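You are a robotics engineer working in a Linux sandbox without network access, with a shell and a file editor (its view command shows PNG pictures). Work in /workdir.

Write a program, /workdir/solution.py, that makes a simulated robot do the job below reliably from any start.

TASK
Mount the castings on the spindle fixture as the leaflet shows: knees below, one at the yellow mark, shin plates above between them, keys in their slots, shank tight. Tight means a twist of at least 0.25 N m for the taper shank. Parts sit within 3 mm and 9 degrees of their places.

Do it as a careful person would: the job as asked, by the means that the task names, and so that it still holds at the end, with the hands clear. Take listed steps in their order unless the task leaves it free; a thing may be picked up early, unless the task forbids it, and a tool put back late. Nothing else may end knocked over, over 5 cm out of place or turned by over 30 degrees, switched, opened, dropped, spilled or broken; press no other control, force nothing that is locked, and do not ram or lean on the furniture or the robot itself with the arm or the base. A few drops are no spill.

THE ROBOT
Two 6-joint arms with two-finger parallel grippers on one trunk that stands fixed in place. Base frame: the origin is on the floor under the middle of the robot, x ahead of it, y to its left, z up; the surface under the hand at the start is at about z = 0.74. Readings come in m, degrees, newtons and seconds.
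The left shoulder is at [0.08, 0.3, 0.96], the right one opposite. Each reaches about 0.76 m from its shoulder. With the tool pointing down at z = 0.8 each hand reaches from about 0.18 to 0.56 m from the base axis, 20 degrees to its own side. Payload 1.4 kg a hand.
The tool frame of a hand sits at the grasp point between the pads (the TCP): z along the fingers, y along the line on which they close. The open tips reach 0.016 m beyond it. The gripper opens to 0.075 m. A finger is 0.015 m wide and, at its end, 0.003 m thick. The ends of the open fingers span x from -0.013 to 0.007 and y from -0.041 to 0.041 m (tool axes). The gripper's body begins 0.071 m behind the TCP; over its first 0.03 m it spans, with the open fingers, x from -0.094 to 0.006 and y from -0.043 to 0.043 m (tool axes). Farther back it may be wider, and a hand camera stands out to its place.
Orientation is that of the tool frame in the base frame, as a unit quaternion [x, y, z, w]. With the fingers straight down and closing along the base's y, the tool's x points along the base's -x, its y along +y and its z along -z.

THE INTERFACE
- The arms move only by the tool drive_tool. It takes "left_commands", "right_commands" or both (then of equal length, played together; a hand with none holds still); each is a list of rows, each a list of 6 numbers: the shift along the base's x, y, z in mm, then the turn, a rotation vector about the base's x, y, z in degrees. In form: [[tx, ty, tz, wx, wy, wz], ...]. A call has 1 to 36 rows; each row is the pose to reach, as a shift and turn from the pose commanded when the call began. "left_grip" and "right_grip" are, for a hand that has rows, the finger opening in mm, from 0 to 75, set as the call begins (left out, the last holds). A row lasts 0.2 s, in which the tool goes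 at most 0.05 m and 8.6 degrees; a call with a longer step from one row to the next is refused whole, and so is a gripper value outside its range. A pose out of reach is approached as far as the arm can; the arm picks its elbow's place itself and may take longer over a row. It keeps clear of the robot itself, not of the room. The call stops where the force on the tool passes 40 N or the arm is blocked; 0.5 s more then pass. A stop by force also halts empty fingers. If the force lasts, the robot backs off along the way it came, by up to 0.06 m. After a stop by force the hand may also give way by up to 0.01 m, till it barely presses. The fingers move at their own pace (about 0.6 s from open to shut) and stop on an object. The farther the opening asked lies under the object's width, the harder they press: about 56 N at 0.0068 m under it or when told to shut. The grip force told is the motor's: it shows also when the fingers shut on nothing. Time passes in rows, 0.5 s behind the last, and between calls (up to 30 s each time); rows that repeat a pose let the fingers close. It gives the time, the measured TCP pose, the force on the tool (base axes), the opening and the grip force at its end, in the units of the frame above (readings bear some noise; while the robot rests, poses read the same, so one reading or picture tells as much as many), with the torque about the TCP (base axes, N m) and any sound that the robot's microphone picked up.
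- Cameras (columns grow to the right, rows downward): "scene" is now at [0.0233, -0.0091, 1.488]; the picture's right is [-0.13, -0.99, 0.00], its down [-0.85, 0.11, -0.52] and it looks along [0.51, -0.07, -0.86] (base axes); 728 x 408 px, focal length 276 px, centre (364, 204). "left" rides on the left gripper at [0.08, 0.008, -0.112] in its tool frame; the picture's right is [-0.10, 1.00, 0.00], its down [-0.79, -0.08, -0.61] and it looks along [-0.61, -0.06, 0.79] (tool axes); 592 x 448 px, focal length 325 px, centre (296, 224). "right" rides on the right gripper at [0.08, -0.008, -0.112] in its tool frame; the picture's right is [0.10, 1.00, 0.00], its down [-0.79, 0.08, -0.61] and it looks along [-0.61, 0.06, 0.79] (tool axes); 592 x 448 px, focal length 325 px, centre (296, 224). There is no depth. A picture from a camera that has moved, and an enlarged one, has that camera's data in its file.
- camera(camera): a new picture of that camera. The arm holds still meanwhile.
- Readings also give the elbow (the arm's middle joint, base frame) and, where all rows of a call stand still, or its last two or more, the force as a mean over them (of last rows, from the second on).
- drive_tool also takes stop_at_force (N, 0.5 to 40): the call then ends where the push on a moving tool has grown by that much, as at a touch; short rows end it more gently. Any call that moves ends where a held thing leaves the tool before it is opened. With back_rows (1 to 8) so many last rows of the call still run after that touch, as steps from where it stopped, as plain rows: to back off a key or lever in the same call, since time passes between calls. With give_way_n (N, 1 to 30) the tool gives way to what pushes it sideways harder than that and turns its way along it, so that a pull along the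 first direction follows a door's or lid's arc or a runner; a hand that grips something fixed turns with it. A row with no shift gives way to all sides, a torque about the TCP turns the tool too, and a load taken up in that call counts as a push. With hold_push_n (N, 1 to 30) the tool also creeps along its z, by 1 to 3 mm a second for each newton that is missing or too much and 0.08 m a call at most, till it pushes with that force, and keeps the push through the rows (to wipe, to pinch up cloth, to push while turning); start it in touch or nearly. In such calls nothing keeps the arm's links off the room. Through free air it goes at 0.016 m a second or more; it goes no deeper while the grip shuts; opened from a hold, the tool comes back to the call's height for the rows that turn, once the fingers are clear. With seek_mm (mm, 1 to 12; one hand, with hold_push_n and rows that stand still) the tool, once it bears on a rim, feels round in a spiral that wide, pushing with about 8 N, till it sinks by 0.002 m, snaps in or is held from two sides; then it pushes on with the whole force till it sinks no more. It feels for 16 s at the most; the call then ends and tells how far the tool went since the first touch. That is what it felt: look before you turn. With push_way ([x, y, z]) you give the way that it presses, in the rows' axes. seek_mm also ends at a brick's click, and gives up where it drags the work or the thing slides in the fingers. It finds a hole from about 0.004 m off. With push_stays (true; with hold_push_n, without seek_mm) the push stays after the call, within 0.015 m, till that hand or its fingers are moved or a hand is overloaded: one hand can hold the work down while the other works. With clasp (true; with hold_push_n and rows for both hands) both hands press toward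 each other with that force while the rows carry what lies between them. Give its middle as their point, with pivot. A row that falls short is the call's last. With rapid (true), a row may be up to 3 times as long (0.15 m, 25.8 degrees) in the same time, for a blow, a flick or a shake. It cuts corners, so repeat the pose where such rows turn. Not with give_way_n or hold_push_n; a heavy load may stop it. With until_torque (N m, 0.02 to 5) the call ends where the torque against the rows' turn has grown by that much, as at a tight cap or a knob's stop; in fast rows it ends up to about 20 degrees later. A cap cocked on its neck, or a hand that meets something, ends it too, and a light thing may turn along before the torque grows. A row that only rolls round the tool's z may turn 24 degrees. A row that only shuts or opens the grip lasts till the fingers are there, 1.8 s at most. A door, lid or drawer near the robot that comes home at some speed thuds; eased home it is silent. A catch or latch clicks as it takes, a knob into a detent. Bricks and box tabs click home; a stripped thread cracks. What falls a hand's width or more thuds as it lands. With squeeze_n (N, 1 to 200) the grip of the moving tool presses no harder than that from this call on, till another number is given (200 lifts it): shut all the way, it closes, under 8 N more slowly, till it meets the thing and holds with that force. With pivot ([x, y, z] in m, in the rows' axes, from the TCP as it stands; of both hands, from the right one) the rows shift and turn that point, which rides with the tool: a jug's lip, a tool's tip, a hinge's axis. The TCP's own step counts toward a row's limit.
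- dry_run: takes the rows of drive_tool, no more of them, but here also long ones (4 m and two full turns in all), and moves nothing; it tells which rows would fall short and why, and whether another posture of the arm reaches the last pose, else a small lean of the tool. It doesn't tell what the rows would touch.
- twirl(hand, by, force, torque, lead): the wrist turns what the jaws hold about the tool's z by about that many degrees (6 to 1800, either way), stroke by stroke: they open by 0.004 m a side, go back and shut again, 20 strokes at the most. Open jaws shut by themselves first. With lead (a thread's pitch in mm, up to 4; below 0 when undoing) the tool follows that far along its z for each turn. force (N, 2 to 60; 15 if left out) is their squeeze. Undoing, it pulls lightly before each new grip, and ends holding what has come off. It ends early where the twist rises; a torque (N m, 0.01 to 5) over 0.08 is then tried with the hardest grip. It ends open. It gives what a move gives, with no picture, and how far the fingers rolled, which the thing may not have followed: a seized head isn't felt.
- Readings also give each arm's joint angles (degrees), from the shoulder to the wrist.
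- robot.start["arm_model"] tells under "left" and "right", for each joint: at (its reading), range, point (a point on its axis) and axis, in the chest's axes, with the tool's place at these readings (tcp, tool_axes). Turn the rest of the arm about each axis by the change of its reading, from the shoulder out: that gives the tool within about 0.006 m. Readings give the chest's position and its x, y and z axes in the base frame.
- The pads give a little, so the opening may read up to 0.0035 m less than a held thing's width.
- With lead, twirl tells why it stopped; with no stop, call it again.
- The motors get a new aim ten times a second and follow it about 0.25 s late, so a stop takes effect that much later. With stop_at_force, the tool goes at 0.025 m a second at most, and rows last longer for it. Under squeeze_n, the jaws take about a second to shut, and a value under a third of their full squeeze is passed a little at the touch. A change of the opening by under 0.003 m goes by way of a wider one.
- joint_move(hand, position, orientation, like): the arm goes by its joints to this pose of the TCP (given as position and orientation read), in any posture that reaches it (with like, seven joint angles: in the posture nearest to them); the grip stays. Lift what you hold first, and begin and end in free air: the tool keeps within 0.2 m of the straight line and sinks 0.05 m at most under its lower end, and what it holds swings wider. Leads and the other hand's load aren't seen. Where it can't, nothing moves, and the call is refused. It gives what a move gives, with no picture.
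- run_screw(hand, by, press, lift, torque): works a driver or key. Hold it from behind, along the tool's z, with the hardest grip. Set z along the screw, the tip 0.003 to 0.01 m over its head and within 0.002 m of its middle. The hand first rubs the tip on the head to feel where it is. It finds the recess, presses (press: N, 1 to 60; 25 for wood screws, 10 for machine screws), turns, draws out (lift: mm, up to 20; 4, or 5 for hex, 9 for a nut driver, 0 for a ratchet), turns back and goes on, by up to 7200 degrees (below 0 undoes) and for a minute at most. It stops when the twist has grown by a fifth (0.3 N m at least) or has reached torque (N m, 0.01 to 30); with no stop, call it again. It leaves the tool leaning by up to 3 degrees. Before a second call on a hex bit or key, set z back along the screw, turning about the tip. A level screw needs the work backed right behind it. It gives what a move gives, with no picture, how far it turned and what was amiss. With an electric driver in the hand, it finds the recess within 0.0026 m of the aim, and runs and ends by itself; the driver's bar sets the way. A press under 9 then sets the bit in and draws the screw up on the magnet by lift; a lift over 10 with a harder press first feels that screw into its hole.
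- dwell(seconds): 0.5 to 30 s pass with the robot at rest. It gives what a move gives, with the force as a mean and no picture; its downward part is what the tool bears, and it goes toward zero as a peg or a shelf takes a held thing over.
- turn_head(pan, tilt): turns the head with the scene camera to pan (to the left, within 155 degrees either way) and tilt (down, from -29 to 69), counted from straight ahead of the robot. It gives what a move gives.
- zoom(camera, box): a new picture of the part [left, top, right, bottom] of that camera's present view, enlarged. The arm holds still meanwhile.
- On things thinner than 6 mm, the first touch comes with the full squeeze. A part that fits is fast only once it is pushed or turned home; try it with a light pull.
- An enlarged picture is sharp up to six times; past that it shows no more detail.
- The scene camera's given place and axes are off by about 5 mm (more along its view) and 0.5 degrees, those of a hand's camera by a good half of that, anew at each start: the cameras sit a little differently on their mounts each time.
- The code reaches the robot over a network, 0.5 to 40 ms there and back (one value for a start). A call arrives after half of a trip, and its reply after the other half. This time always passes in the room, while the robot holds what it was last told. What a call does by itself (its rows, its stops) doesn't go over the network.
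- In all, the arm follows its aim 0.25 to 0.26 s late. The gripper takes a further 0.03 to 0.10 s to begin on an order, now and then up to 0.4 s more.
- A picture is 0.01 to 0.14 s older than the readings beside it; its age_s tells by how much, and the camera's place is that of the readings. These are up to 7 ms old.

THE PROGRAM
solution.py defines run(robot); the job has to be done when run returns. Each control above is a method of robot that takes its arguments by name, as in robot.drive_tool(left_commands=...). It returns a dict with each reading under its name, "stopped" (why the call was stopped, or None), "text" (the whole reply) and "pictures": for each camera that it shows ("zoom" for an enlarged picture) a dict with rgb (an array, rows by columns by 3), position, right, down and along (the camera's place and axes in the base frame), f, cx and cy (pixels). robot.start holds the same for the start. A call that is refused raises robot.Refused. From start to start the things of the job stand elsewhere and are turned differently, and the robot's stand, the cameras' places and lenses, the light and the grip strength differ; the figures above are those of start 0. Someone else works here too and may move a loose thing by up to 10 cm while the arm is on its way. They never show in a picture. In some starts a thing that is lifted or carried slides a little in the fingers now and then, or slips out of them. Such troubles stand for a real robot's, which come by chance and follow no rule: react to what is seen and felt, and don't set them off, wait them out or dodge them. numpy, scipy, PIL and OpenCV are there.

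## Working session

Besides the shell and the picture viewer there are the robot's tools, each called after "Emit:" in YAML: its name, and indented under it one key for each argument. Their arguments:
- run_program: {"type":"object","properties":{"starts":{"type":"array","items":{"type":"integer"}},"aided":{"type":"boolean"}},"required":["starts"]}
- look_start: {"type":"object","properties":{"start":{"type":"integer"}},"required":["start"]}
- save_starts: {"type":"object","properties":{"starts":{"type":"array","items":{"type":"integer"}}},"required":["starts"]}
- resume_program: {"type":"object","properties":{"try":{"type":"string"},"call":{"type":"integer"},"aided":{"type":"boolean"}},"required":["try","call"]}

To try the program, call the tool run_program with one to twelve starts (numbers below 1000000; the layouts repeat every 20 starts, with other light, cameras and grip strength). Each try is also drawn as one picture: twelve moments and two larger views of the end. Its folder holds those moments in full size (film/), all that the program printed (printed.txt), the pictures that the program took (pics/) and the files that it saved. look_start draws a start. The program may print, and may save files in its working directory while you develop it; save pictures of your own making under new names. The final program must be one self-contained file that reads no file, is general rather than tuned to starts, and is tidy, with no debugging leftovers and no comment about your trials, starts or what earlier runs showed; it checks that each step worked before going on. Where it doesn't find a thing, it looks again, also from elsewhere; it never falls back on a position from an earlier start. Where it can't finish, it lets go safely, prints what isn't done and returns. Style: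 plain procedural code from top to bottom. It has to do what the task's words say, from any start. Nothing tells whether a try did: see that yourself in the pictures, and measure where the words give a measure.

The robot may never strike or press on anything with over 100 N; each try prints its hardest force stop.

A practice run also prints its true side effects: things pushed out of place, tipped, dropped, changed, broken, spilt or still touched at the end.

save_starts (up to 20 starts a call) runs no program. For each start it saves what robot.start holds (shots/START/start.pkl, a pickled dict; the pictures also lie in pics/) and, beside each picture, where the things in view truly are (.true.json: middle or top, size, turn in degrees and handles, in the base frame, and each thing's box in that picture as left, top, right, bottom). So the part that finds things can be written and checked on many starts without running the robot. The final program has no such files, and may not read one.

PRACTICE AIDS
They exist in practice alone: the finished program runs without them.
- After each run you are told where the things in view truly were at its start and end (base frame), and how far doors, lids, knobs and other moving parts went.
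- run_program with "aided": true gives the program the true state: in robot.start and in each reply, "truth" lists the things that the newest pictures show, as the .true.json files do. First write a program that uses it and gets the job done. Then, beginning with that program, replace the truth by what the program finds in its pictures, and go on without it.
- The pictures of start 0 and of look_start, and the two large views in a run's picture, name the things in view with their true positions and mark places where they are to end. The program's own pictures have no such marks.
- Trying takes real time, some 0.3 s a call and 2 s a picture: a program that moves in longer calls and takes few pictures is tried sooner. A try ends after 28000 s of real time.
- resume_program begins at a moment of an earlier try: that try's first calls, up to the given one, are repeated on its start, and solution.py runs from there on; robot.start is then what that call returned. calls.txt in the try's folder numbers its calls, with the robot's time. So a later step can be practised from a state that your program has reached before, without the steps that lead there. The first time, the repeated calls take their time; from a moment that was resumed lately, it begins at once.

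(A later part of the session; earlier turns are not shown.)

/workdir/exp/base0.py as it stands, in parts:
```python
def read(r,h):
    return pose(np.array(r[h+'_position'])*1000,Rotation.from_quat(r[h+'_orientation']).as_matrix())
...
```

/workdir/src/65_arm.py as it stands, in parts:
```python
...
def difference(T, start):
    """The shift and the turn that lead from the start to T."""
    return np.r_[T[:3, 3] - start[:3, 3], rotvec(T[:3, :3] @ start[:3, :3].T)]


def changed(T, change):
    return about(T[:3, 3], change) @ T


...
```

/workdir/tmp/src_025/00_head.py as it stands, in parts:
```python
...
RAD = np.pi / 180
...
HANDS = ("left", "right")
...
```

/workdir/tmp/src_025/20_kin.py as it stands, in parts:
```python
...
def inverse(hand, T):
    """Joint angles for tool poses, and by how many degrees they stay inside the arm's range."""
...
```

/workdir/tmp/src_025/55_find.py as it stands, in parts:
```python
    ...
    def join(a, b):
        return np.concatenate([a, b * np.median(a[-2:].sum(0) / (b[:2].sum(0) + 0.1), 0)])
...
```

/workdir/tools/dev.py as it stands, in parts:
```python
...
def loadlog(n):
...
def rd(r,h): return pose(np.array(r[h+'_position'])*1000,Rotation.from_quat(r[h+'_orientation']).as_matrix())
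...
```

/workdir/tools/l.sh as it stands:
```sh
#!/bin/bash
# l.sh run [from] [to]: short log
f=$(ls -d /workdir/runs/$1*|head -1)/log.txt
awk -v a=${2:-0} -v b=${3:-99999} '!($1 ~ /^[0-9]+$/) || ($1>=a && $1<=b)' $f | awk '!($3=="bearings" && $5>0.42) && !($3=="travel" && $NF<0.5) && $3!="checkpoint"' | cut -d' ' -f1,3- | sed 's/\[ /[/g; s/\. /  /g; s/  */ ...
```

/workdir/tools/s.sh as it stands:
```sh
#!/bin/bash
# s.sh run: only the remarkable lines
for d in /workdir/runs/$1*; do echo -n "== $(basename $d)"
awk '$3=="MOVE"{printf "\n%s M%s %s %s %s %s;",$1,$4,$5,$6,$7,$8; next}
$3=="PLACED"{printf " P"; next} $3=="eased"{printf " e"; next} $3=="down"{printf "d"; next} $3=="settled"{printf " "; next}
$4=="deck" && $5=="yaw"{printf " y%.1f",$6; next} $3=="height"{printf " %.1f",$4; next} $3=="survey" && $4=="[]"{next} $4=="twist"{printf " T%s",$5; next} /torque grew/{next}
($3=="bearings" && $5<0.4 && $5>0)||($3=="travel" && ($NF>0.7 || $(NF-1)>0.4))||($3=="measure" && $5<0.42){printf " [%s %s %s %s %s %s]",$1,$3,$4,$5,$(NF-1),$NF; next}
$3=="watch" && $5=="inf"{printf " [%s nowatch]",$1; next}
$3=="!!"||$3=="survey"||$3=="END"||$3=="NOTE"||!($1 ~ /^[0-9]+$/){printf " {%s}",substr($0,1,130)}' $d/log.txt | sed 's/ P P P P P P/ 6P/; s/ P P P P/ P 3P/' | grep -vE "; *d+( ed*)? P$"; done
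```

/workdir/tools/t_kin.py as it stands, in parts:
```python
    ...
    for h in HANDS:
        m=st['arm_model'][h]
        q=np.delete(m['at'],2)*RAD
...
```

Emit:
run_program:
  starts: [40,42,43,45,47,53,55,56]
  aided: true

```text
start 40: the program ran to its end; ended at 1426 s after 812 calls; force stops 0; side effects: none; picture: runs/026_start40/film.png
truly, at the start (base frame, m): star deck middle [0.568, -0.209, 0.752], turned -88.0 degrees; socket bush middle [0.307, -0.024, 0.757], turned -69.0 degrees; small knee casting middle [0.554, 0.277, 0.78], turned -33.0 degrees; socket bush middle [0.606, 0.016, 0.757], turned 54.0 degrees; small knee casting middle [0.592, 0.23, 0.781], turned -89.0 degrees; socket bush middle [0.393, -0.11, 0.757], turned 143.0 degrees; small knee casting middle [0.592, 0.144, 0.781], turned -83.0 degrees; star deck middle [0.624, -0.462, 0.752], turned 99.0 degrees; socket bush middle [0.434, 0.271, 0.757], turned -43.0 degrees; small shin plate middle [0.511, 0.314, 0.77], turned -99.0 degrees; socket bush middle [0.48, 0.055, 0.757], turned 52.0 degrees; small shin plate middle [0.511, 0.229, 0.77], turned -80.0 degrees; socket bush middle [0.395, -0.17, 0.757], turned 162.0 degrees; small shin plate middle [0.512, 0.144, 0.77], turned -83.0 degrees; spacer tube middle [0.317, -0.126, 0.772], turned -148.0 degrees; collar middle [0.423, -0.252, 0.751], turned -154.0 degrees
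truly, at the end (base frame, m): star deck middle [0.491, -0.111, 0.872], turned -30.0 degrees; socket bush middle [0.43, -0.1, 0.791], turned -90.0 degrees; small knee casting middle [0.428, -0.101, 0.819], turned -90.0 degrees; socket bush middle [0.464, -0.158, 0.881], turned -30.0 degrees; small knee casting middle [0.532, -0.039, 0.819], turned 151.0 degrees; socket bush middle [0.532, -0.159, 0.791], turned -150.0 degrees; small knee casting middle [0.532, -0.16, 0.819], turned 30.0 degrees; star deck middle [0.505, -0.088, 0.782], turned 150.0 degrees; socket bush middle [0.464, -0.041, 0.881], turned -150.0 degrees; small shin plate middle [0.567, -0.1, 0.898], turned 92.0 degrees; socket bush middle [0.566, -0.1, 0.881], turned 91.0 degrees; small shin plate middle [0.463, -0.041, 0.898], turned -150.0 degrees; small shin plate middle [0.464, -0.159, 0.898], turned -30.0 degrees; spacer tube middle [0.497, -0.1, 0.827], turned -129.0 degrees; collar middle [0.499, -0.1, 0.896], turned -127.0 degrees; rack flange middle [0.498, -0.1, 0.912], turned 14.0 degrees
stack 18

start 42: the program ran to its end; ended at 1473 s after 861 calls; force stops 0; side effects: none; picture: runs/026_start42/film.png
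truly, at the start (base frame, m): star deck middle [0.547, -0.297, 0.752], turned -31.0 degrees; socket bush middle [0.471, 0.176, 0.757], turned -132.0 degrees; small knee casting middle [0.637, 0.265, 0.781], turned -99.0 degrees; socket bush middle [0.364, -0.012, 0.757], turned 127.0 degrees; small knee casting middle [0.599, 0.193, 0.77], turned -69.0 degrees; socket bush middle [0.383, -0.22, 0.757], turned 99.0 degrees; small knee casting middle [0.637, 0.095, 0.781], turned -83.0 degrees; star deck middle [0.555, -0.504, 0.752], turned 3.0 degrees; socket bush middle [0.391, 0.198, 0.757], turned 155.0 degrees; small shin plate middle [0.557, 0.265, 0.77], turned -99.0 degrees; socket bush middle [0.759, 0.165, 0.757], turned -177.0 degrees; small shin plate middle [0.556, 0.179, 0.77], turned -80.0 degrees; socket bush middle [0.406, 0.255, 0.757], turned 101.0 degrees; small shin plate middle [0.557, 0.095, 0.77], turned -83.0 degrees; spacer tube middle [0.376, -0.118, 0.772], turned -50.0 degrees; rack flange middle [0.387, -0.394, 0.745], turned -29.0 degrees
truly, at the end (base frame, m): star deck middle [0.535, -0.1, 0.782], turned -91.0 degrees; socket bush middle [0.581, -0.16, 0.791], turned -151.0 degrees; small knee casting middle [0.584, -0.04, 0.819], turned 149.0 degrees; small knee casting middle [0.479, -0.099, 0.819], turned -90.0 degrees; socket bush middle [0.48, -0.099, 0.791], turned 89.0 degrees; small knee casting middle [0.581, -0.161, 0.819], turned 28.0 degrees; star deck middle [0.561, -0.1, 0.872], turned 89.0 degrees; socket bush middle [0.616, -0.1, 0.881], turned 89.0 degrees; small shin plate middle [0.618, -0.1, 0.898], turned 89.0 degrees; socket bush middle [0.515, -0.041, 0.881], turned -151.0 degrees; small shin plate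 middle [0.515, -0.04, 0.898], turned -151.0 degrees; socket bush middle [0.514, -0.158, 0.881], turned 149.0 degrees; small shin plate middle [0.514, -0.159, 0.898], turned -31.0 degrees; spacer tube middle [0.549, -0.099, 0.827], turned -64.0 degrees; collar middle [0.549, -0.1, 0.896], turned -9.0 degrees; rack flange middle [0.549, -0.1, 0.912], turned -1.0 degrees
stack 18

start 43: the program ran to its end; ended at 1225 s after 719 calls; force stops 0; side effects: none; picture: runs/026_start43/film.png
truly, at the start (base frame, m): star deck middle [0.524, -0.187, 0.752], turned 2.0 degrees; socket bush middle [0.313, 0.105, 0.757], turned 24.0 degrees; small knee casting middle [0.585, 0.395, 0.781], turned -99.0 degrees; socket bush middle [0.736, 0.272, 0.757], turned -166.0 degrees; small knee casting middle [0.585, 0.31, 0.781], turned -91.0 degrees; socket bush middle [0.601, 0.038, 0.757], turned 180.0 degrees; small knee casting middle [0.586, 0.225, 0.781], turned -83.0 degrees; star deck middle [0.6, -0.405, 0.752], turned -146.0 degrees; socket bush middle [0.353, 0.15, 0.757], turned 164.0 degrees; small shin plate middle [0.504, 0.394, 0.77], turned -99.0 degrees; socket bush middle [0.338, 0.03, 0.757], turned -114.0 degrees; small shin plate middle [0.505, 0.309, 0.77], turned -91.0 degrees; socket bush middle [0.333, -0.018, 0.757], turned -84.0 degrees; small shin plate middle [0.493, 0.2, 0.77], turned -153.0 degrees; spacer tube middle [0.652, -0.25, 0.772], turned 131.0 degrees; collar middle [0.377, -0.12, 0.751], turned 34.0 degrees
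truly, at the end (base frame, m): star deck middle [0.505, -0.012, 0.782], turned 30.0 degrees; socket bush middle [0.566, 0.001, 0.881], turned 91.0 degrees; small knee casting middle [0.534, 0.06, 0.819], turned 150.0 degrees; socket bush middle [0.465, -0.06, 0.881], turned 151.0 degrees; small knee casting middle [0.533, -0.06, 0.819], turned 30.0 degrees; socket bush middle [0.533, 0.059, 0.791], turned 150.0 degrees; small knee casting middle [0.428, 0.001, 0.819], turned -89.0 degrees; star deck middle [0.492, -0.012, 0.872], turned -29.0 degrees; socket bush middle [0.43, 0.001, 0.791], turned 90.0 degrees; small shin plate middle [0.465, -0.061, 0.898], turned -28.0 degrees; socket bush middle [0.532, -0.059, 0.791], turned -150.0 degrees; small shin plate middle [0.462, 0.058, 0.898], turned -150.0 degrees; socket bush middle [0.463, 0.058, 0.881], turned -149.0 degrees; small shin plate middle [0.568, 0.002, 0.898], turned 94.0 degrees; spacer tube middle [0.498, 0.001, 0.827], turned 160.0 degrees; collar middle [0.497, 0.0, 0.896], turned 49.0 degrees
stack 18

start 45: the program ran to its end; ended at 1456 s after 841 calls; force stops 0; side effects: none; picture: runs/026_start45/film.png
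truly, at the start (base frame, m): star deck middle [0.503, -0.275, 0.752], turned -23.0 degrees; socket bush middle [0.275, 0.339, 0.757], turned 156.0 degrees; small knee casting middle [0.575, 0.195, 0.781], turned -106.0 degrees; socket bush middle [0.348, -0.11, 0.757], turned -92.0 degrees; small knee casting middle [0.564, 0.11, 0.781], turned -98.0 degrees; socket bush middle [0.321, 0.083, 0.757], turned -122.0 degrees; small knee casting middle [0.455, 0.007, 0.781], turned -18.0 degrees; star deck middle [0.495, -0.459, 0.752], turned -180.0 degrees; socket bush middle [0.318, -0.052, 0.757], turned 11.0 degrees; small shin plate middle [0.495, 0.205, 0.77], turned -106.0 degrees; socket bush middle [0.373, 0.369, 0.757], turned 46.0 degrees; small shin plate middle [0.484, 0.12, 0.77], turned -98.0 degrees; socket bush middle [0.339, -0.166, 0.757], turned -129.0 degrees; small shin plate middle [0.474, 0.037, 0.77], turned -110.0 degrees; spacer tube middle [0.26, -0.167, 0.772], turned 139.0 degrees; rack flange middle [0.298, -0.412, 0.745], turned 96.0 degrees
truly, at the end (base frame, m): star deck middle [0.435, -0.1, 0.782], turned -90.0 degrees; socket bush middle [0.38, -0.1, 0.791], turned 90.0 degrees; small knee casting middle [0.482, -0.04, 0.819], turned 149.0 degrees; small knee casting middle [0.378, -0.099, 0.819], turned -91.0 degrees; socket bush middle [0.516, -0.1, 0.881], turned -90.0 degrees; small knee casting middle [0.483, -0.161, 0.819], turned 30.0 degrees; star deck middle [0.441, -0.089, 0.872], turned -150.0 degrees; socket bush middle [0.414, -0.042, 0.881], turned 30.0 degrees; small shin plate middle [0.413, -0.041, 0.898], turned -151.0 degrees; socket bush middle [0.414, -0.159, 0.881], turned -30.0 degrees; small shin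 plate middle [0.414, -0.16, 0.898], turned -31.0 degrees; socket bush middle [0.482, -0.16, 0.791], turned -150.0 degrees; small shin plate middle [0.518, -0.1, 0.898], turned 90.0 degrees; spacer tube middle [0.448, -0.101, 0.827], turned 176.0 degrees; collar middle [0.449, -0.1, 0.896], turned 167.0 degrees; rack flange middle [0.449, -0.1, 0.912], turned -164.0 degrees
stack 18

start 47: the program ran to its end; ended at 1296 s after 758 calls; force stops 0; side effects: none; picture: runs/026_start47/film.png
truly, at the start (base frame, m): star deck middle [0.651, -0.331, 0.752], turned -7.0 degrees; socket bush middle [0.357, 0.079, 0.757], turned -83.0 degrees; small knee casting middle [0.579, 0.268, 0.781], turned -95.0 degrees; socket bush middle [0.385, 0.162, 0.757], turned -157.0 degrees; small knee casting middle [0.585, 0.183, 0.781], turned -87.0 degrees; socket bush middle [0.435, -0.041, 0.757], turned -31.0 degrees; small knee casting middle [0.604, 0.108, 0.781], turned -38.0 degrees; star deck middle [0.622, -0.542, 0.752], turned -11.0 degrees; socket bush middle [0.416, 0.207, 0.757], turned -31.0 degrees; small shin plate middle [0.499, 0.263, 0.77], turned -95.0 degrees; socket bush middle [0.414, -0.142, 0.757], turned 176.0 degrees; small shin plate middle [0.505, 0.178, 0.77], turned -87.0 degrees; socket bush middle [0.38, -0.103, 0.757], turned -26.0 degrees; small shin plate middle [0.526, 0.073, 0.77], turned 95.0 degrees; spacer tube middle [0.499, -0.045, 0.772], turned 24.0 degrees; collar middle [0.472, -0.521, 0.751], turned -20.0 degrees
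truly, at the end (base frame, m): star deck middle [0.555, -0.162, 0.782], turned 31.0 degrees; socket bush middle [0.48, -0.151, 0.791], turned -89.0 degrees; small knee casting middle [0.581, -0.089, 0.819], turned 151.0 degrees; socket bush middle [0.583, -0.208, 0.791], turned -149.0 degrees; small knee casting middle [0.479, -0.151, 0.819], turned -90.0 degrees; small knee casting middle [0.584, -0.209, 0.819], turned 31.0 degrees; star deck middle [0.562, -0.15, 0.872], turned 90.0 degrees; socket bush middle [0.617, -0.149, 0.881], turned -90.0 degrees; small shin plate middle [0.514, -0.09, 0.898], turned -149.0 degrees; socket bush middle [0.515, -0.091, 0.881], turned -150.0 degrees; small shin plate middle [0.513, -0.21, 0.898], turned -30.0 degrees; socket bush middle [0.514, -0.209, 0.881], turned -30.0 degrees; small shin plate middle [0.618, -0.149, 0.898], turned 90.0 degrees; spacer tube middle [0.548, -0.15, 0.827], turned 38.0 degrees; collar middle [0.549, -0.15, 0.896], turned 40.0 degrees; rack flange middle [0.548, -0.149, 0.912], turned 6.0 degrees
stack 18

start 53: the program ran to its end; ended at 2100 s after 1115 calls; force stops 2, the hardest at 40 N; side effects: none; picture: runs/026_start53/film.png
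truly, at the start (base frame, m): star deck middle [0.513, -0.16, 0.752], turned -109.0 degrees; socket bush middle [0.316, 0.141, 0.757], turned 10.0 degrees; small knee casting middle [0.583, 0.328, 0.78], turned 12.0 degrees; socket bush middle [0.402, 0.146, 0.757], turned 51.0 degrees; small knee casting middle [0.62, 0.273, 0.781], turned -76.0 degrees; socket bush middle [0.354, 0.026, 0.757], turned 0.0 degrees; small knee casting middle [0.614, 0.188, 0.781], turned -87.0 degrees; star deck middle [0.583, -0.485, 0.752], turned 70.0 degrees; socket bush middle [0.315, 0.202, 0.757], turned -117.0 degrees; small shin plate middle [0.547, 0.364, 0.77], turned -103.0 degrees; socket bush middle [0.539, 0.504, 0.757], turned -63.0 degrees; small shin plate middle [0.54, 0.279, 0.77], turned -95.0 degrees; socket bush middle [0.322, 0.403, 0.757], turned -123.0 degrees; small shin plate middle [0.534, 0.194, 0.77], turned -87.0 degrees; spacer tube middle [0.629, 0.027, 0.772], turned 49.0 degrees; collar middle [0.403, -0.344, 0.751], turned 9.0 degrees
truly, at the end (base frame, m): star deck middle [0.485, 0.001, 0.782], turned -93.0 degrees; socket bush middle [0.464, 0.059, 0.881], turned 30.0 degrees; small knee casting middle [0.428, 0.004, 0.819], turned -93.0 degrees; socket bush middle [0.566, 0.0, 0.881], turned 91.0 degrees; small knee casting middle [0.466, -0.135, 0.77], turned -157.0 degrees; socket bush middle [0.464, -0.058, 0.881], turned -30.0 degrees; small knee casting middle [0.536, 0.058, 0.819], turned 147.0 degrees; star deck middle [0.511, 0.0, 0.872], turned 90.0 degrees; socket bush middle [0.475, -0.156, 0.794], turned 56.0 degrees; small shin plate middle [0.567, 0.001, 0.898], turned 92.0 degrees; socket bush middle [0.43, 0.004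, 0.791], turned -94.0 degrees; small shin plate middle [0.463, -0.059, 0.898], turned -30.0 degrees; small shin plate middle [0.464, 0.06, 0.898], turned -152.0 degrees; spacer tube middle [0.498, 0.0, 0.827], turned 126.0 degrees; collar middle [0.403, -0.344, 0.751], turned 9.0 degrees; rack flange middle [0.336, -0.428, 0.745], turned 9.0 degrees
Not mounted: bush, knee, collar, flange, shank
Not done: the shank isn't tight.
stack 13

start 55: the program ran to its end; ended at 1761 s after 1038 calls; force stops 0; side effects: none; picture: runs/026_start55/film.png
truly, at the start (base frame, m): star deck middle [0.557, -0.183, 0.752], turned -143.0 degrees; socket bush middle [0.368, 0.171, 0.757], turned -1.0 degrees; small knee casting middle [0.594, 0.39, 0.781], turned -86.0 degrees; socket bush middle [0.327, 0.053, 0.757], turned 49.0 degrees; small knee casting middle [0.613, 0.307, 0.781], turned -78.0 degrees; socket bush middle [0.546, 0.127, 0.757], turned 93.0 degrees; small knee casting middle [0.765, 0.322, 0.759], turned 132.0 degrees; star deck middle [0.492, -0.466, 0.752], turned 42.0 degrees; socket bush middle [0.307, 0.208, 0.757], turned -76.0 degrees; small shin plate middle [0.516, 0.372, 0.77], turned -86.0 degrees; socket bush middle [0.431, 0.385, 0.757], turned 70.0 degrees; small shin plate middle [0.535, 0.289, 0.77], turned -78.0 degrees; socket bush middle [0.333, 0.258, 0.757], turned 6.0 degrees; small shin plate middle [0.554, 0.206, 0.77], turned -70.0 degrees; spacer tube middle [0.404, -0.132, 0.772], turned -113.0 degrees; collar middle [0.35, -0.066, 0.751], turned 76.0 degrees
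truly, at the end (base frame, m): star deck middle [0.491, 0.011, 0.872], turned -149.0 degrees; socket bush middle [0.534, 0.058, 0.791], turned -31.0 degrees; small knee casting middle [0.531, -0.06, 0.819], turned 28.0 degrees; small knee casting middle [0.535, 0.059, 0.819], turned 149.0 degrees; socket bush middle [0.464, 0.059, 0.881], turned -149.0 degrees; small knee casting middle [0.429, 0.002, 0.819], turned -91.0 degrees; star deck middle [0.504, -0.012, 0.782], turned 29.0 degrees; socket bush middle [0.464, -0.06, 0.881], turned -29.0 degrees; small shin plate middle [0.568, 0.001, 0.898], turned 92.0 degrees; socket bush middle [0.567, 0.001, 0.881], turned 91.0 degrees; small shin plate middle [0.463, 0.061, 0.898], turned -149.0 degrees; socket bush middle [0.43, 0.002, 0.791], turned -91.0 degrees; small shin plate middle [0.463, -0.061, 0.898], turned -29.0 degrees; spacer tube middle [0.499, 0.0, 0.827], turned -97.0 degrees; collar middle [0.497, 0.0, 0.896], turned 94.0 degrees; rack flange middle [0.498, 0.001, 0.912], turned -9.0 degrees
Not done: the shank isn't tight.
stack 18

start 56: the program ran to its end; ended at 1283 s after 724 calls; force stops 0; side effects: none; picture: runs/026_start56/film.png
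truly, at the start (base frame, m): star deck middle [0.536, -0.215, 0.752], turned -109.0 degrees; socket bush middle [0.747, 0.17, 0.757], turned 100.0 degrees; small knee casting middle [0.576, 0.292, 0.781], turned -97.0 degrees; socket bush middle [0.415, 0.246, 0.757], turned -137.0 degrees; small knee casting middle [0.579, 0.207, 0.781], turned -89.0 degrees; socket bush middle [0.371, 0.085, 0.757], turned 92.0 degrees; small knee casting middle [0.61, 0.081, 0.767], turned 171.0 degrees; star deck middle [0.58, -0.481, 0.752], turned -153.0 degrees; socket bush middle [0.425, 0.119, 0.757], turned 117.0 degrees; small shin plate middle [0.496, 0.289, 0.77], turned -97.0 degrees; socket bush middle [0.39, 0.036, 0.757], turned 6.0 degrees; small shin plate middle [0.498, 0.204, 0.77], turned -89.0 degrees; socket bush middle [0.373, 0.175, 0.757], turned -175.0 degrees; small shin plate middle [0.497, 0.095, 0.77], turned 39.0 degrees; spacer tube middle [0.381, -0.351, 0.772], turned 56.0 degrees; collar middle [0.343, -0.031, 0.751], turned 21.0 degrees
truly, at the end (base frame, m): star deck middle [0.484, -0.05, 0.782], turned -90.0 degrees; socket bush middle [0.466, -0.109, 0.881], turned -29.0 degrees; small knee casting middle [0.533, 0.01, 0.819], turned 151.0 degrees; socket bush middle [0.533, -0.109, 0.791], turned -150.0 degrees; small knee casting middle [0.534, -0.11, 0.819], turned 30.0 degrees; socket bush middle [0.566, -0.048, 0.881], turned 93.0 degrees; small knee casting middle [0.429, -0.049, 0.819], turned -90.0 degrees; star deck middle [0.492, -0.062, 0.872], turned -29.0 degrees; socket bush middle [0.43, -0.05, 0.791], turned 90.0 degrees; small shin plate middle [0.462, 0.01, 0.898], turned -149.0 degrees; socket bush middle [0.463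, 0.009, 0.881], turned 31.0 degrees; small shin plate middle [0.466, -0.111, 0.898], turned -28.0 degrees; socket bush middle [0.532, 0.009, 0.791], turned 150.0 degrees; small shin plate middle [0.567, -0.048, 0.898], turned 96.0 degrees; spacer tube middle [0.499, -0.05, 0.827], turned 143.0 degrees; collar middle [0.499, -0.05, 0.896], turned 8.0 degrees
stack 18
```

```bash
cd /workdir; tools/s.sh 026 | cut -c1-620
```

```text
== 026_start40 {9 8 survey [('knee', 1)] #1} {32 62 NOTE hunt knee [563.2 264.6 773. ] 0.61 [554.5 280.1 780.9] -0.86 #2}
83 M1 bush l goal 0.35; {90 187 NOTE failed}
119 M2 bush r goal 1.62; d ed ed ed e ddd P
228 M5 knee l stop 6.01; dd P P {262 502 NOTE failed}
281 M6 knee l>r goal 8.11; dd y1.4 y1.3 y0.6 P 3P
330 M7 spacer l goal 0.0; ddd eddddd e P
434 M11 bush l stop 5.78; {445 796 NOTE swung [ 0.8 10.4 0.2] 20.0 31.2}d P
506 M12 shin r goal 0.02; d edd e P
554 M14 shin r goal 0.36; dddd e y2.4 y2.5 y0.2 6P P
634 M17 shank r goal 0.0; d ed ed ed e P {660 1188 NOTE stroke right 31 35.0 -0.57} 182.0 181.2 180.6 179.9 179.2 178.5 177.8 177.2 176.5 T0.25 T0.93 T1.13 175.8 6P {812 1426 END 18 real 2269.59 cpu 179.72}
== 026_start42 {9 8 survey [('knee', 1)] #1} {32 61 NOTE hunt knee [607.5 208.7 773. ] 0.61 [602. 200.5 770.5] 0.2 #2}
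32 M0 deck r goal 2.82; dddddddd ed ed e P
145 M4 knee r stop 7.65; ddd P P {176 356 NOTE failed}
200 M5 knee l stop 4.57; ddd P P {231 448 NOTE failed}
255 M6 knee l stop 12.43; {260 503 NOTE way out [ 9. 9. 11.] 108.32 944.45} d e P
276 M6 knee l goal 3.54; d edd y-0.6 P 3P P
343 M8 deck r goal 1.04; {349 652 NOTE failed} {350 653 !! drive_tool stopped in row 2 (right hand): the held thing left the tool; the commanded pose []} P P P {363 670 survey [('deck', 1)] #58} {372 682 NOTE hunt deck [ 554.6 -487.7 752.5] 0.59 [ 568.2 -480. 750.6] 1.0 #59}
372 M8 deck r goal 3.78; {379 694 !! drive_tool stopped in row 14 (right hand): the held thing left the tool; the commanded pose []} {379 694 NOTE failed} P P P {391 712 survey [('deck', 1)] #65} {400 725 NOTE hunt deck [ 492.4 -384.1 752.5] 0.72 [ 497.3 -372.7 755.5] 1.0 #66}
478 M11 bush l stop 18.43;dd P P {503 899 NOTE failed}
605 M14 shin l goal 0.08; dd y-0.8 6P P
680 M17 shank r goal 0.0; dd e P {704 1241 NOTE stroke right 28 50.0 -0.77} 181.6 180.9 180.4 179.8 179.2 178.5 178.0 177.4 176.9 T0.23 T0.24 176.4 T0.88 T0.62 176.5 6P {861 1473 END 18 real 2224.21 cpu 163.73}
== 026_start43
203 M6 knee l goal 0.09; ddd y-0.2 P 3P
374 M12 shin l stop 3.2; d edd e P
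467 M14 shin l goal 0.07; d eddd y0.7 6P P
547 M17 shank r goal 0.0; dd P {570 994 NOTE stroke left 29 70.0 -0.94} 181.5 180.8 180.2 179.5 178.9 178.4 177.8 177.2 176.5 T0.21 T0.51 T0.63 176.1 6P {719 1225 END 18 real 1953.77 cpu 121.08}
== 026_start45 {9 8 survey [('knee', 1)] #1} {32 62 NOTE hunt knee [438.6 22.7 773. ] 0.64 [463.1 13.6 780.8] -0.96 #2}
32 M0 deck r goal 2.08; dddd edd edddddd P
93 M2 bush r goal 1.99; {99 208 NOTE failed}
107 M2 bush r goal 4.0; {114 234 NOTE failed} {121 239 survey [('bush', 1)] #15} {127 239 NOTE hunt bush [209.7 326.7 757. ] 0.0 [209.7 326.7 757. ] 1.0 #16} {136 257 NOTE hunt bush [ 351.7 -102.9 767.6] 0.71 [ 356.6 -104.8 755.7] 1.0 #17}
206 M4 knee l>r goal 8.25; {214 413 NOTE failed} {221 419 survey [('knee', 1)] #32} {230 433 NOTE hunt knee [435. 19.8 773. ] 0.61 [460.2 13.9 780.9] -0.97 #33}
230 M4 knee l>r goal 9.49; {236 466 NOTE way out [-18. -18. 22.] 150.33 1403.59} dd P
311 M6 knee l goal 0.13; [311 travel left [563.4 0.45 0.0] dd y-1.7 y-1.8 y-1.4 y-0.5 P 3P
551 M14 shin l goal 0.02; dddd y-1.1 y-0.9 6P P
606 M16 flange r goal 0.08; {612 1082 !! drive_tool stopped in row 12 (right hand): the held thing left the tool; the commanded pose []} {612 1082 NOTE failed} 6P {624 1098 survey [('flange', 1)] #110} {633 1110 NOTE hunt flange [382.8 -54. 745.5] 0.41 [438.9 -56.7 752.9] 0.92 #111} {642 1123 NOTE hunt flange [ 334. -413.4 744.2] 0.71 [ 334.3 -412.1 743.8] 1.0 #112}
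666 M17 shank l goal 0.0; d e P {692 1216 NOTE stroke right 34 20.0 -0.34} 181.7 180.9 180.1 179.3 178.6 177.9 177.1 176.6 T0.22 T0.38 T0.41 T0.84 T0.96 176.6 6P {841 1456 END 18 real 2281.52 cpu 196.58}
== 026_start47
23 M0 deck r goal 2.88; dddd edddddd ed ed e P
186 M5 knee l stop 7.73; d ed ed ed [211 bearings right 0.23 2.51 1000] P P
245 M6 knee l goal 3.36; ddd y1.2 y1.0 y0.9 P 3P
342 M9 bush r goal 0.46; d ed ed e P
388 M11 bush r goal 0.51; d ed ed ed e d ed P
478 M14 shin r goal 1.12; [478 travel right [516.5 1.35 1.73] dddd e y0.1 6P P
534 M16 flange r goal 0.29; {542 968 !! drive_tool stopped in row 8 (right hand): the held thing left the tool; the commanded pose []} {542 968 NOTE failed} 6P {553 981 survey [('flange', 1)] #93} {562 993 NOTE hunt flange [ 482.2 -274.5 745.5] 0.74 [ 496.5 -282.4 743.9] 1.0 #94}
586 M17 shank r goal 0.0; dd P {609 1069 NOTE stroke right 29 50.0 -0.77} 181.2 180.6 180.0 179.4 178.8 178.1 177.5 177.0 176.4 T0.23 T0.83 T0.7 176.8 6P {758 1296 END 18 real 2107.61 cpu 131.65}
== 026_start53 {9 8 survey [('knee', 1)] #1} {32 60 NOTE hunt knee [571.9 335.2 773. ] 0.64 [588.3 334.5 780.2] -0.85 #2}
32 M0 deck l goal 1.89; ddd eddddddd ed ed e P
249 M6 knee l>r goal 8.24; ddd y-1.7 y-1.7 y-1.4 y-0.5 P 3P
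304 M7 spacer r goal 3.28; [306 bearings right 0.18 7.38 851] [306 measure spacer 0.26 -13.1] #48] {306 589 NOTE failed}
315 M7 spacer r goal 8.27; {322 636 NOTE failed} {323 638 !! drive_tool stopped in row 7 (right hand): the force on the tool passed its limit at 40 N (t []} {331 646 survey [('spacer', 1)] #51} {340 659 NOTE hunt spacer [491. -54.5 772.5] 0.3 [454.8 -46.2 777.9] 0.13 #52} {349 669 NOTE hunt spacer [490.5 -25.2 756.8] 0.31 [487.3 -35.2 784.1] 0.96 #53} {359 686 NOTE hunt spacer [606. 46.6 770.5] 0.7 [605.6 46.2 769.6] 1.0 #54}
359 M7 spacer r goal 25.83; [361 bearings right 0.32 6.19 874] {366 718 NOTE failed} [367 travel right [ 0.0 0.87] {368 726 !! drive_tool stopped in row 5 (right hand): the force on the tool passed its limit at 40 N (t []} {376 734 survey [('spacer', 1)] #57} [378 bearings right 0.38 7.35 880] [384 bearings right 0.38 7.15 670] {385 750 NOTE hunt spacer [ 442.5 -122.8 772.5] 0.35 [ 474. -122.8 751. ] 0.0 #58} {395 768 NOTE hunt spacer [615.7 119.1 751.1] 0.69 [614.9 118.1 751.7] -0.0 #59}
412 M7 spacer l goal 0.0; ddd eddddd [439 bearings left 0.32 5.43 927] [439 bearings left 0.28 8.66 927] [439 bearings left 0.3 39.33 927] P
439 M8 deck r goal 1.41; [454 bearings left 0.3 8.69 375] ddd eddd [469 bearings right 0.37 5.56 409] [469 bearings right 0.35 8.82 409] [469 bearings right 0.33 39.95 409] P
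500 M10 bush r goal 0.45; {507 985 NOTE failed}
566 M12 shin l stop 3.27; {579 1133 NOTE swung [-10.7 29.4 4. ] 3.72 33.2} dd P
613 M13 shin l goal 0.03; [615 bearings left 0.03 5.36 1000] [615 measure shin 0.03 -10.9] #94] {615 1184 NOTE failed} {623 1194 survey [('tray', 1)] #95}
623 M13 shin l stop 4.01; [625 bearings left 0.32 5.79 1000] [625 measure shin 0.12 1.9] #96] {625 1203 NOTE failed} {632 1208 survey [('tray', 1), ('shin', 1)] #97} {641 1225 NOTE hunt shin [ 446.8 -122.7 762. ] 0.34 [ 452.4 -129.8 768.5] 0.7 #98} {651 1273 NOTE hunt shin [505.7 124.2 767.3] 0.65 [473. 114.2 786.5] 1.0 #99}
671 M13 shin l goal 0.36; d ed [693 bearings right 0.33 2.14 903] P
693 M14 shin l goal 0.01; [695 measure shin 0.18 -6.8] #109] {695 1360 NOTE failed}
703 M14 shin r goal 0.05; [705 bearings right 0.34 11.37 1000] d ed ed e {730 1429 NOTE swung [5.5 0.2 8.9] 19.34 23.55} dddd y-0.4 P 3P P [748 measure knee 0.2 ] #121] P [758 measure knee 0.17 -0.8] #122] P P [758 measure bush 0.24 15.4] #124] P [766 measure bush 0.2 -171.7] #125] 6P {777 1487 survey [('knee', 1), ('bush', 1)] #131} {786 1505 NOTE hunt knee [ 441.2 -120.8 773. ] 0.5 [ 469.4 -131.7 768.1] -0.75 #132} {796 1545 NOTE hunt bush [416.8 42.5 757. ] 0.29 [444.6 66.6 765.2] 0.07 #134} {806 1569 NOTE hunt bush [ 481.6 -155.6 786.5] 0.18 [ 481. -122.1 757.6] 0.01 #135} {816 1591 NOTE hunt bush [359.1 130.
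== 026_start55 {9 8 survey [('knee', 1)] #1} {32 59 NOTE hunt knee [723.9 314.6 773. ] 0.47 [761.4 338.3 762.7] 0.41 #2} [32 measure knee 0.38 0.3] #3]
32 M0 deck r goal 2.02; d eddd eddddddd ed e P
101 M2 bush l goal 0.28; d ed ed ed P
130 M3 bush l goal 0.26; dd ed ed e P
280 M6 knee l stop 19.95; [282 bearings left 0.38 6.4 407] {289 573 NOTE failed} {297 584 survey [('knee', 1)] #42} {306 599 NOTE hunt knee [482.6 67.3 773. ] 0.3 [492.4 50.7 769.4] 0.08 #43} {315 639 NOTE hunt knee [792.4 386.4 779.9] 0.59 [797.3 388.8 774.5] -0.94 #44}
315 M6 knee l>r goal 28.47; {322 670 NOTE failed} {329 675 survey [('knee', 1)] #47} {338 688 NOTE hunt knee [483.4 66.4 773. ] 0.32 [530.3 42.8 777.4] 0.29 #48} {347 727 NOTE hunt knee [796.5 388.3 776.2] 0.63 [796. 388.9 773.4] -0.95 #49}
347 M6 knee l>r stop 21.36; {354 756 NOTE failed} {361 762 survey [('knee', 1)] #52} {370 775 NOTE hunt knee [482.6 67.3 773. ] 0.29 [454. 21.9 785.5] -0.23 #53} {379 814 NOTE hunt knee [797.2 388.6 775.5] 0.58 [795.9 389. 773.9] -0.95 #54}
379 M6 knee l>r goal 23.48; [386 travel right [ 0.0 1.07] dddd y-0.9 P 3P
424 M7 spacer l goal 0.0; ddd edddddd e P
631 M14 shin l goal 0.04; d edd y0.6 6P P P
722 M17 shank r goal 0.13; d ed ed ed e P {752 1466 NOTE stroke left 29 57.5 -0.84} {768 1502 !! drive_tool None []} 181.9 [776 measure shank 0.0 0.] #120] 181.9 [783 measure shank 0.0 0.] #121] 181.9 [790 measure shank 0.0 0.] #122] 181.9 [797 measure shank 0.0 0.] #123] 181.9 [804 measure shank 0.0 0.] #124] 181.9 [811 measure shank 0.0 0.] #125] 181.9 [818 measure shank 0.0 0.] #126] 181.9 [825 measure shank 0.0 0.] #127] 181.9 [832 measure shank 0.0 0.] #128] 181.9 [839 measure shank 0.0 0.] #129] 181.9 [846 measure shank 0.0 0.] #130] 181.9 [853 measure shank 0.0 0.] #131] 181.9 [860 measure shank 0.0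 0.] #1
== 026_start56 {9 9 survey [('knee', 1)] #1} {32 65 NOTE hunt knee [571.5 68.6 773. ] 0.52 [601. 68.7 767.3] 0.51 #2} [32 measure knee 0.41 -0.5] #3]
32 M0 deck r goal 1.81; dddddddd ed e P
95 M2 bush r goal 0.29; d edd e P
171 M5 knee l stop 5.77; ddd P P {204 422 NOTE failed}
229 M6 knee l stop 9.47; {242 498 NOTE swung [-7.1 3.9 1.8] 2.1 15.55} ddd P
252 M6 knee r goal 0.27; dddd y-0.3 P 3P
311 M8 deck r goal 0.97; d eddd eddd e P
389 M11 bush l stop 12.38; [391 bearings left 0.15 6.22 372] [391 measure bush 0.37 -10.8] #60] {391 750 NOTE failed}
483 M14 shin l goal 0.39; dddd y1.8 y1.2 y0.5 6P P
562 M17 shank r goal 0.0; dd P {583 1059 NOTE stroke right 31 45.0 -0.71} 181.9 181.3 180.7 180.1 179.7 178.9 178.2 177.6 T0.41 T0.7 T0.73 177.2 6P {724 1283 END 18 real 1964.88 cpu 151.44}
```

```bash
cd /workdir; cp -r src tmp/src_026; tools/l.sh 026_start55 748 784; cat > tmp/t1.py <<'E'
exec(open('/workdir/tools/dev.py').read())
np.set_printoptions(precision=1)
run,s,a,b=map(int,sys.argv[1:5])
for n,name,kw,o,dt in loadlog((run,s)):
    if a<=n<=b and name=='drive_tool':
        h='left' if 'left_commands' in kw else 'right'
        print(n,h[0],len(kw[h+'_commands']),*[' '.join(str(x).split()) for x in (np.array(kw[h+'_commands'][-1]),kw.get(h+'_grip',''),np.array(o[h+'_position'])*1000,np.round(o[h+'_joint angles']).astype(int),np.round(o[h+'_contact_force']).astype(int),round(o[h+'_grip_width']*1000,1))],(o['stopped'] or '')[:200],*[l[:250] for l in o['text'].split('\n') if 'reach' in l])
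E
cp tmp/t1.py tools/c.py; timeout 100 python3 tools/c.py 26 55 752 775
```

```text
752 deck 0.38 0.8 -3.23
752 measure shank 0.67 [-0.4 -0 -2.2] [-0.6 -0.4 0.6] #118
752 PLACED shank [-0.2 -0.3 -2.2] [-0.6 -0.4 0.6]
752 NOTE stroke left 29 57.5 -0.84
754 watch right 3.06 9.31
757 grip 39.2 [-1.2 0.2 -2.6 0.9 0.5 -0 ]
768 !! drive_tool None []
769 deck 0.68 0.79 -2.38
769 measure shank 0.59 [-0.3 0.1 -0.7] [-0.5 -0.2 0 ] #119
769 height 181.88
774 grip 52.0 [-2.5 0.8 -32.7 0.3 1 0.2]
776 deck 0.5 0.65 -1.65
776 deck 0.59 -0.92 -2.57
776 deck 0.6 2.39 -0.18
776 measure shank 0.0 [0 0 0.] [0 0 0.] #120
776 height 181.88
781 grip 51.9 [-0.9 2.6 -29.7 0.4 0.3 0.4]
783 deck 0.68 -2.64 -2.82
783 measure shank 0.0 [0 0 0.] [0 0 0.] #121
783 height 181.88
753 r 28 [-322. -654.3 18. 4.2 10. -51. ]  [ 177.2 -640.6 1011.9] [-72 7 0 91 58 87 -1] [ 2 -3 1] 53.5 
754 l 8 [ 51.7 -160.9 -72.6 -4. 1.5 34.3] 68.0 [489.7 -3.2 999.3] [ 34 16 0 100 3 88 0] [-1 1 0] 67.8 
755 r 21 [246.3 420.2 70.2 -6.6 -43.9 136.6] 75.0 [ 421.1 -222.3 1080.8] [ -6 5 0 88 65 35 -66] [ 4 -3 2] 74.9 
756 l 17 [ 0.6 -7.8 -54.4 -1.1 4.6 70.6]  [490.8 -10.4 942. ] [ 48 52 0 46 68 144 77] [-5 9 -2] 67.8 
757 l 1 [0. 0. 0. 0. 0. 0.] 0.0 [489.5 -9.3 941.5] [ 48 53 0 45 69 144 77] [-3 6 0] 39.2 
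758 l 3 [ -6.4 5.1 -9.2 0.3 2.3 -11.3]  [490.9 -6.6 943.2] [ 47 40 0 69 43 141 60] [0 0 2] 39.0 
759 l 4 [ -0.7 6.5 1. 0.4 -0.9 -15.1]  [490.6 -5.1 946.5] [ 45 30 0 89 18 131 38] [ 3 -3 2] 39.0 
760 l 4 [ -2.1 3.8 -0.5 0.2 -0.5 -15. ]  [490.3 -3.6 948.9] [ 42 24 0 100 2 118 22] [ 3 -3 2] 38.8 
761 l 4 [ -1.4 3. -0.5 -0.2 -0.3 -14.8]  [490.3 -2. 951.1] [ 38 20 0 106 -5 103 10] [ 3 -4 0] 38.8 
762 l 4 [ -0.3 2.1 0.3 -0.5 -0.3 -14.8]  [490.1 -0.1 951.8] [ 34 19 0 108 -8 87 0] [ 2 -2 0] 38.7 
763 l 4 [ 1.7 1.1 -4.7 -0.3 0.5 -14.7]  [490.8 1.3 951.2] [ 30 20 0 106 -5 71 -11] [-1 -1 2] 38.7 
764 l 4 [ 2.8 0.9 1.4 -0.9 -0.4 -14.6]  [492.1 2.8 950.8] [ 26 24 0 100 3 56 -24] [-3 -1 2] 38.7 
765 l 4 [ 4.4 0.3 1.8 -0.7 -0.7 -14.5]  [493.7 3.2 950.5] [ 23 30 0 89 17 43 -39] [ 0 -1 0] 38.4 
766 l 4 [ 5.8 -0.4 0.8 -0.4 -1. -14.6]  [496.5 3.2 948.4] [ 21 41 0 68 44 34 -62] [-7 0 1] 38.4 
767 l 3 [ 4.4 -0.8 -0.3 -0.2 -0.7 -9.9]  [499.1 2.5 947.2] [ 21 53 0 45 69 31 -79] [-8 -1 0] 38.4 
768 l 1 [0. 0. 0. 0. 0. 0.] 68.0 [498.5 1. 948.7] [ 21 53 0 45 69 31 -79] [ 0 0 -1] 67.6  left hand out of reach, approached as far as the arm can: row 1 (row 1: the arm can't take that pose from this posture; short by 0.0 m and 4.0 degrees)
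770 l 21 [ -7.4 -9.8 -8.3 -2.9 8.8 140.2]  [492.2 2.4 924.3] [ 47 49 0 57 60 144 76] [-7 12 -2] 67.6 
771 l 2 [-5.8 -7. -6.5 0.3 0.8 -0.5]  [487.5 -5.3 918.7] [ 48 50 0 55 61 144 77] [-1 1 0] 67.6 
772 l 2 [-0.4 0.7 -2. 0.7 0.3 0.2]  [486.7 -4.1 916.4] [ 48 51 0 54 62 144 77] [1 0 0] 67.6 
773 l 2 [-0.6 -0.4 -4.6 0.3 0.4 0. ]  [485.1 -4. 910.4] [ 48 52 0 54 63 144 77] [-4 6 -1] 67.6 
774 l 1 [0. 0. 0. 0. 0. 0.] 0.0 [488. -9. 910.8] [ 48 52 0 53 62 144 78] [ 2 -2 1] 52.0 
775 l 1 [0. 0. 0. 0. 0. 0.] 68.0 [486.2 -6.9 909.9] [ 48 52 0 54 62 144 78] [ 2 -2 0] 68.0 
```

```bash
cd /workdir; cat tools/cmds.py | cut -c1-200; cat > tmp/t5.py <<'E'
exec(open('/workdir/tools/dev.py').read())
np.set_printoptions(precision=1)
L=loadlog((26,55)); C={h:rd(L[0][3],h) for h in HANDS}
for n,name,kw,o,dt in L:
    if name=='drive_tool':
        h='left' if 'left_commands' in kw else 'right'
        C[h]=changed(C[h],np.array(kw[h+'_commands'][-1])*(1,1,1,RAD,RAD,RAD))
        if 754<=n<=768 and h=='left': print(n,o['time_s'],inverse(h,C[h])[0]/RAD,inverse(h,rd(o,h))[0]/RAD,difference(rd(o,h),C[h])/(1,1,1,RAD,RAD,RAD))
print([j['range'] for j in L[0][3]['arm_model']['left']['joints']] if 'joints' in L[0][3]['arm_model']['left'] else L[0][3]['arm_model']['left'])
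E
timeout 100 python3 tmp/t5.py; grep -l "out of reach" runs/02[3-6]*/log.pkl; grep -c "drive_tool None" runs/02[56]*/log.txt
```

```text
exec(open('/workdir/tools/dev.py').read())
def rawlog(d):
    f=open(f'runs/{d}/log.pkl','rb'); L=[]
    try:
        while 1: L.append(pickle.load(f))
    except Exception: pass
    return L
def cmds(d,h,C0=None):
    L=rawlog(d); C=reading(L[0][3],h) if C0 is None else C0; out=[]
    for n,name,kw,r,dt in L[1:]:
        if name=='drive_tool' and h+'_commands' in kw:
            P=[changed(C,np.array(row)*(1,1,1,RAD,RAD,RAD)) for row in kw[h+'_commands']]
            st=bool(r['stopped']) or 'out of reach' in r['text']
            out.append(dict(n=n,path=np.array([C]+P),read=reading(r,h),stopped=st,r=r,kw=kw)); C=reading(r,h) if st else P[-1]
    return out
754 1477.0 [ 34.4  16.4 100.8   3.   87.7   0.7] [ 34.4  16.2 100.4   3.3  87.5   0.5] [ 0.3 -0.4  3.8 -0.1 -0.3 -0.3]
756 1485.8 [ 47.9  52.7  45.6  68.4 144.5  77.3] [ 47.7  52.1  46.6  67.4 144.3  76.9] [ 0.8  0.3  0.9 -0.4 -0.2 -0.1]
757 1487.2 [ 47.9  52.7  45.6  68.4 144.5  77.3] [ 47.8  52.9  45.3  69.  144.4  77.1] [-0.5  1.4  0.4  0.4  0.4 -0.1]
758 1488.3 [ 46.9  40.3  70.   44.1 138.9  59.4] [ 46.9  40.3  68.8  43.4 141.   59.6] [ 7.2 -1.  11.4 -0.3 -2.8  1. ]
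759 1489.7 [ 44.9  29.8  89.6  19.8 130.2  38.5] [ 45.1  29.5  88.8  17.6 131.4  38. ] [ 7.7 -6.  13.7 -1.4 -2.9  0.3]
760 1491.0 [ 42.   23.7 101.1   5.4 117.7  23. ] [ 42.2  23.5 100.2   2.5 118.4  22.5] [ 9.5 -8.3 16.5 -2.  -3.3  0. ]
761 1492.3 [ 38.2  20.3 107.4  -2.1 103.   10.7] [ 38.4  20.1 106.3  -5.3 103.4  10.3] [10.9 -9.7 19.2 -2.2 -3.8 -0.2]
762 1493.6 [ 33.7  19.2 109.4  -4.5  87.   -0. ] [ 34.1  19.  108.4  -8.   87.2  -0.4] [10.9 -9.9 19.6 -2.3 -4.1 -0.3]
763 1494.9 [ 29.3  21.5 106.7  -1.6  71.1 -10.8] [ 29.8  20.4 106.1  -5.2  71.3 -10.9] [ 9.9 -9.6 23.7 -2.4 -4.7 -0.4]
764 1496.2 [ 25.5  25.1 100.3   5.8  56.3 -23.2] [ 25.9  24.   99.6   2.9  55.8 -23.6] [ 8.4 -8.9 21.9 -2.2 -4.4 -1. ]
765 1497.6 [ 22.7  31.4  88.7  20.5  43.9 -39.1] [ 23.2  29.9  88.9  17.1  43.3 -38.9] [ 5.6 -8.9 19.8 -2.3 -4.1 -0.8]
766 1498.9 [ 21.   42.2  68.6  45.7  35.2 -60.9] [ 21.4  41.1  68.1  44.2  33.8 -61.6] [ 2.6 -8.5 17.  -2.4 -3.  -1.4]
767 1500.0 [ 20.5  55.1  44.5  71.1  32.4 -78.9] [ 21.   53.2  45.4  68.9  31.  -78.7] [ 0.8 -8.4 16.1 -2.4 -2.4 -0.7]
768 1501.8 [ 20.5  55.1  44.5  71.1  32.4 -78.9] [ 21.2  53.4  44.7  69.5  30.9 -78.9] [ 0.2 -9.9 17.6 -2.5 -2.4 -0.9]
{'at': [0.22, 27.29, 0.0, 93.16, 59.63, 90.32, -0.11], 'range': [[-148.0, 173.0], [-88.0, 118.0], [0.0, 0.0], [2.0, 175.0], [-88.0, 88.0], [2.0, 178.0], [-118.0, 118.0]], 'point': [[0.06, 0.3, -0.0409], [0.08, 0.2999, 0.0], [0.08, 0.2999, 0.0], [0.201, 0.2994, 0.2346], [0.4426, 0.2985, 0.1622], [0.482, 0.2984, 0.0881], [0.4425, 0.2987, 0.0529]], 'axis': [[0.0, 0.0, -1.0], [0.0038, 1.0, 0.0], [0.0, 0.0, 0.0], [0.0038, 1.0, 0.0], [0.0038, 1.0, 0.0], [1.0, -0.0038, -0.0015], [0.0015, -0.0057, 1.0]], 'slides': [False, False, False, False, False, False, False], 'tcp': [0.3983, 0.2997, -0.0781], 'tool_axes': [[-1.0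, 0.0057, 0.0015], [0.0057, 1.0, 0.0056], [-0.0015, 0.0057, -1.0]]}
runs/023_start20/log.pkl
runs/026_start55/log.pkl
runs/025_start32/log.txt:0
runs/025_start34/log.txt:0
runs/025_start38/log.txt:0
runs/025_start39/log.txt:0
runs/026_start40/log.txt:0
runs/026_start42/log.txt:0
runs/026_start43/log.txt:0
runs/026_start45/log.txt:0
runs/026_start47/log.txt:0
runs/026_start53/log.txt:0
runs/026_start55/log.txt:1
runs/026_start56/log.txt:0
```

```bash
cd /workdir; timeout 100 python3 tools/c.py 26 43 583 590;  timeout 100 python3 tools/c.py 26 47 623 628; echo; tools/l.sh 026_start53 304 372
```

```text
583 l 4 [ 4.3 -0.2 4.2 -1.6 -0.1 -14.6]  [499.9 9.5 934.1] [ 20 31 0 98 -2 36 -29] [-9 2 2] 39.1 
584 l 4 [ 4.8 0. 3.2 -0.8 -0.5 -15. ]  [500.8 9.8 935.6] [ 18 42 0 76 30 24 -53] [-6 -1 2] 38.8 
585 l 3 [ 2.9 -0. 1.8 -0.3 -0.5 -10.7]  [501.9 9.9 936.9] [ 18 58 0 43 72 20 -80] [-8 -1 1] 38.8 
586 l 1 [0. 0. 0. 0. 0. 0.] 68.0 [503. 12.5 933. ] [ 18 58 0 43 72 22 -80] [-5 0 1] 67.7 
588 l 21 [ -6.1 -18.2 19.5 3.1 -6.1 139.6]  [496.7 -0.5 938.3] [ 50 54 0 51 64 160 78] [-2 7 -1] 67.7 
589 l 1 [0. 0. 0. 0. 0. 0.] 0.0 [497.4 -1.6 938.4] [ 50 55 0 49 65 160 79] [-1 2 0] 39.6 
590 l 3 [ -6.3 3.2 -14.1 -0.1 3.5 -11. ]  [496.9 -0.3 936.6] [ 49 40 0 78 27 155 54] [ 5 -7 4] 39.6 
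623 r 4 [ 1.4 2.8 1.1 -0.4 -0.2 -15.4]  [ 543.8 -147.8 936.3] [ 28 42 0 64 56 136 62] [-4 -4 0] 39.0 
624 r 3 [ 1. 1.6 0.5 -0.3 -0.1 -10.5]  [ 542.9 -147.8 936. ] [ 28 52 0 46 75 138 77] [-9 -9 0] 39.0 
625 r 1 [0. 0. 0. 0. 0. 0.] 68.0 [ 538. -145.6 927.2] [ 29 53 0 45 76 137 78] [-1 -1 0] 68.1 
627 r 21 [ 15.7 -12.8 20. 5.1 -5.9 140. ]  [ 551. -153.3 944.6] [ 5 49 0 51 69 39 -78] [-13 1 -4] 68.1 
628 r 1 [0. 0. 0. 0. 0. 0.] 0.0 [ 551.2 -153.8 944.9] [ 5 49 0 50 70 39 -78] [-3 1 -1] 38.9 

304 measure knee 0.65 [-0.8 -1.1 1.8] [-0.6 -1.7 -0.4] #45
304 PLACED knee [0.2 -1.4 1.9] [-0.6 -1.7 -0.4]
304 measure knee 0.58 [2 0.1 0.6] [0.8 0.5 -0.8] #46
304 PLACED knee [1.7 0.6 0.6] [0.8 0.5 -0.8]
304 measure knee 0.61 [1.4 1.2 1.3] [-2.6 0.2 1.7] #47
304 PLACED knee [1.3 -0.3 1.3] [-2.6 0.2 1.7]
304 MOVE 7 spacer r goal 3.28 28 [634.1 31.4 772.2] tilt 60.0
306 bearings right 0.18 [1.8 -1.5 1.7] [1.1 0 -0.4] reach 7.38 851
306 measure spacer 0.26 [3.9 -8.3 2.8] [-0.1 0.3 -13.1] #48
306 NOTE failed
307 travel right [170 -620 1000.] lack 0.0 0.56
315 survey [] #49
315 MOVE 7 spacer r goal 8.27 28 [624.5 33.6 772.4] tilt 60.0
317 bearings right 0.42 [-0.8 -1.5 1 ] [-0.3 0.5 0.7] reach 7.27 868
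317 measure spacer 0.62 [-4.4 0.9 -1.6] [0.1 -1.1 8.1] #50
321 pick off [-27.5 -13.5 -24 ]
322 NOTE failed
323 !! drive_tool stopped in row 7 (right hand): the force on the tool passed its limit at 40 N (t []
331 survey [('spacer', 1)] #51
331 watch right 2.25 9.37
334 watch right 3.43 5.56
337 watch right 2.47 5.61
340 NOTE hunt spacer [491 -54.5 772.5] 0.3 [454.8 -46.2 777.9] 0.13 #52
340 watch right 2.0 2.93
343 watch right 4.18 5.58
346 watch right 3.3 7.0
348 bearings right 0.42 [-1.3 0.2 0.2] [-0.2 0.3 0.2] reach 6.89 921
349 NOTE hunt spacer [490.5 -25.2 756.8] 0.31 [487.3 -35.2 784.1] 0.96 #53
350 watch left 2.6 9.69
353 watch left 4.37 5.59
356 watch left 3.92 7.19
359 NOTE hunt spacer [606 46.6 770.5] 0.7 [605.6 46.2 769.6] 1.0 #54
359 measure spacer 0.59 [-0 0.1 0.2] [-1.3 0.1 -161.8] #55
359 MOVE 7 spacer r goal 25.83 28 [605.6 46.2 769.7] tilt 60.0
361 bearings right 0.32 [-2.9 -1.4 2.5] [-0.2 0.1 1.4] reach 6.19 874
361 measure spacer 0.79 [-4.5 2.3 3.7] [-0.3 0.3 4.2] #56
365 pick off [-26.9 -8.3 -21.5]
366 NOTE failed
367 travel right [170 -620 1000.] lack 0.0 0.87
368 !! drive_tool stopped in row 5 (right hand): the force on the tool passed its limit at 40 N (t []
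```

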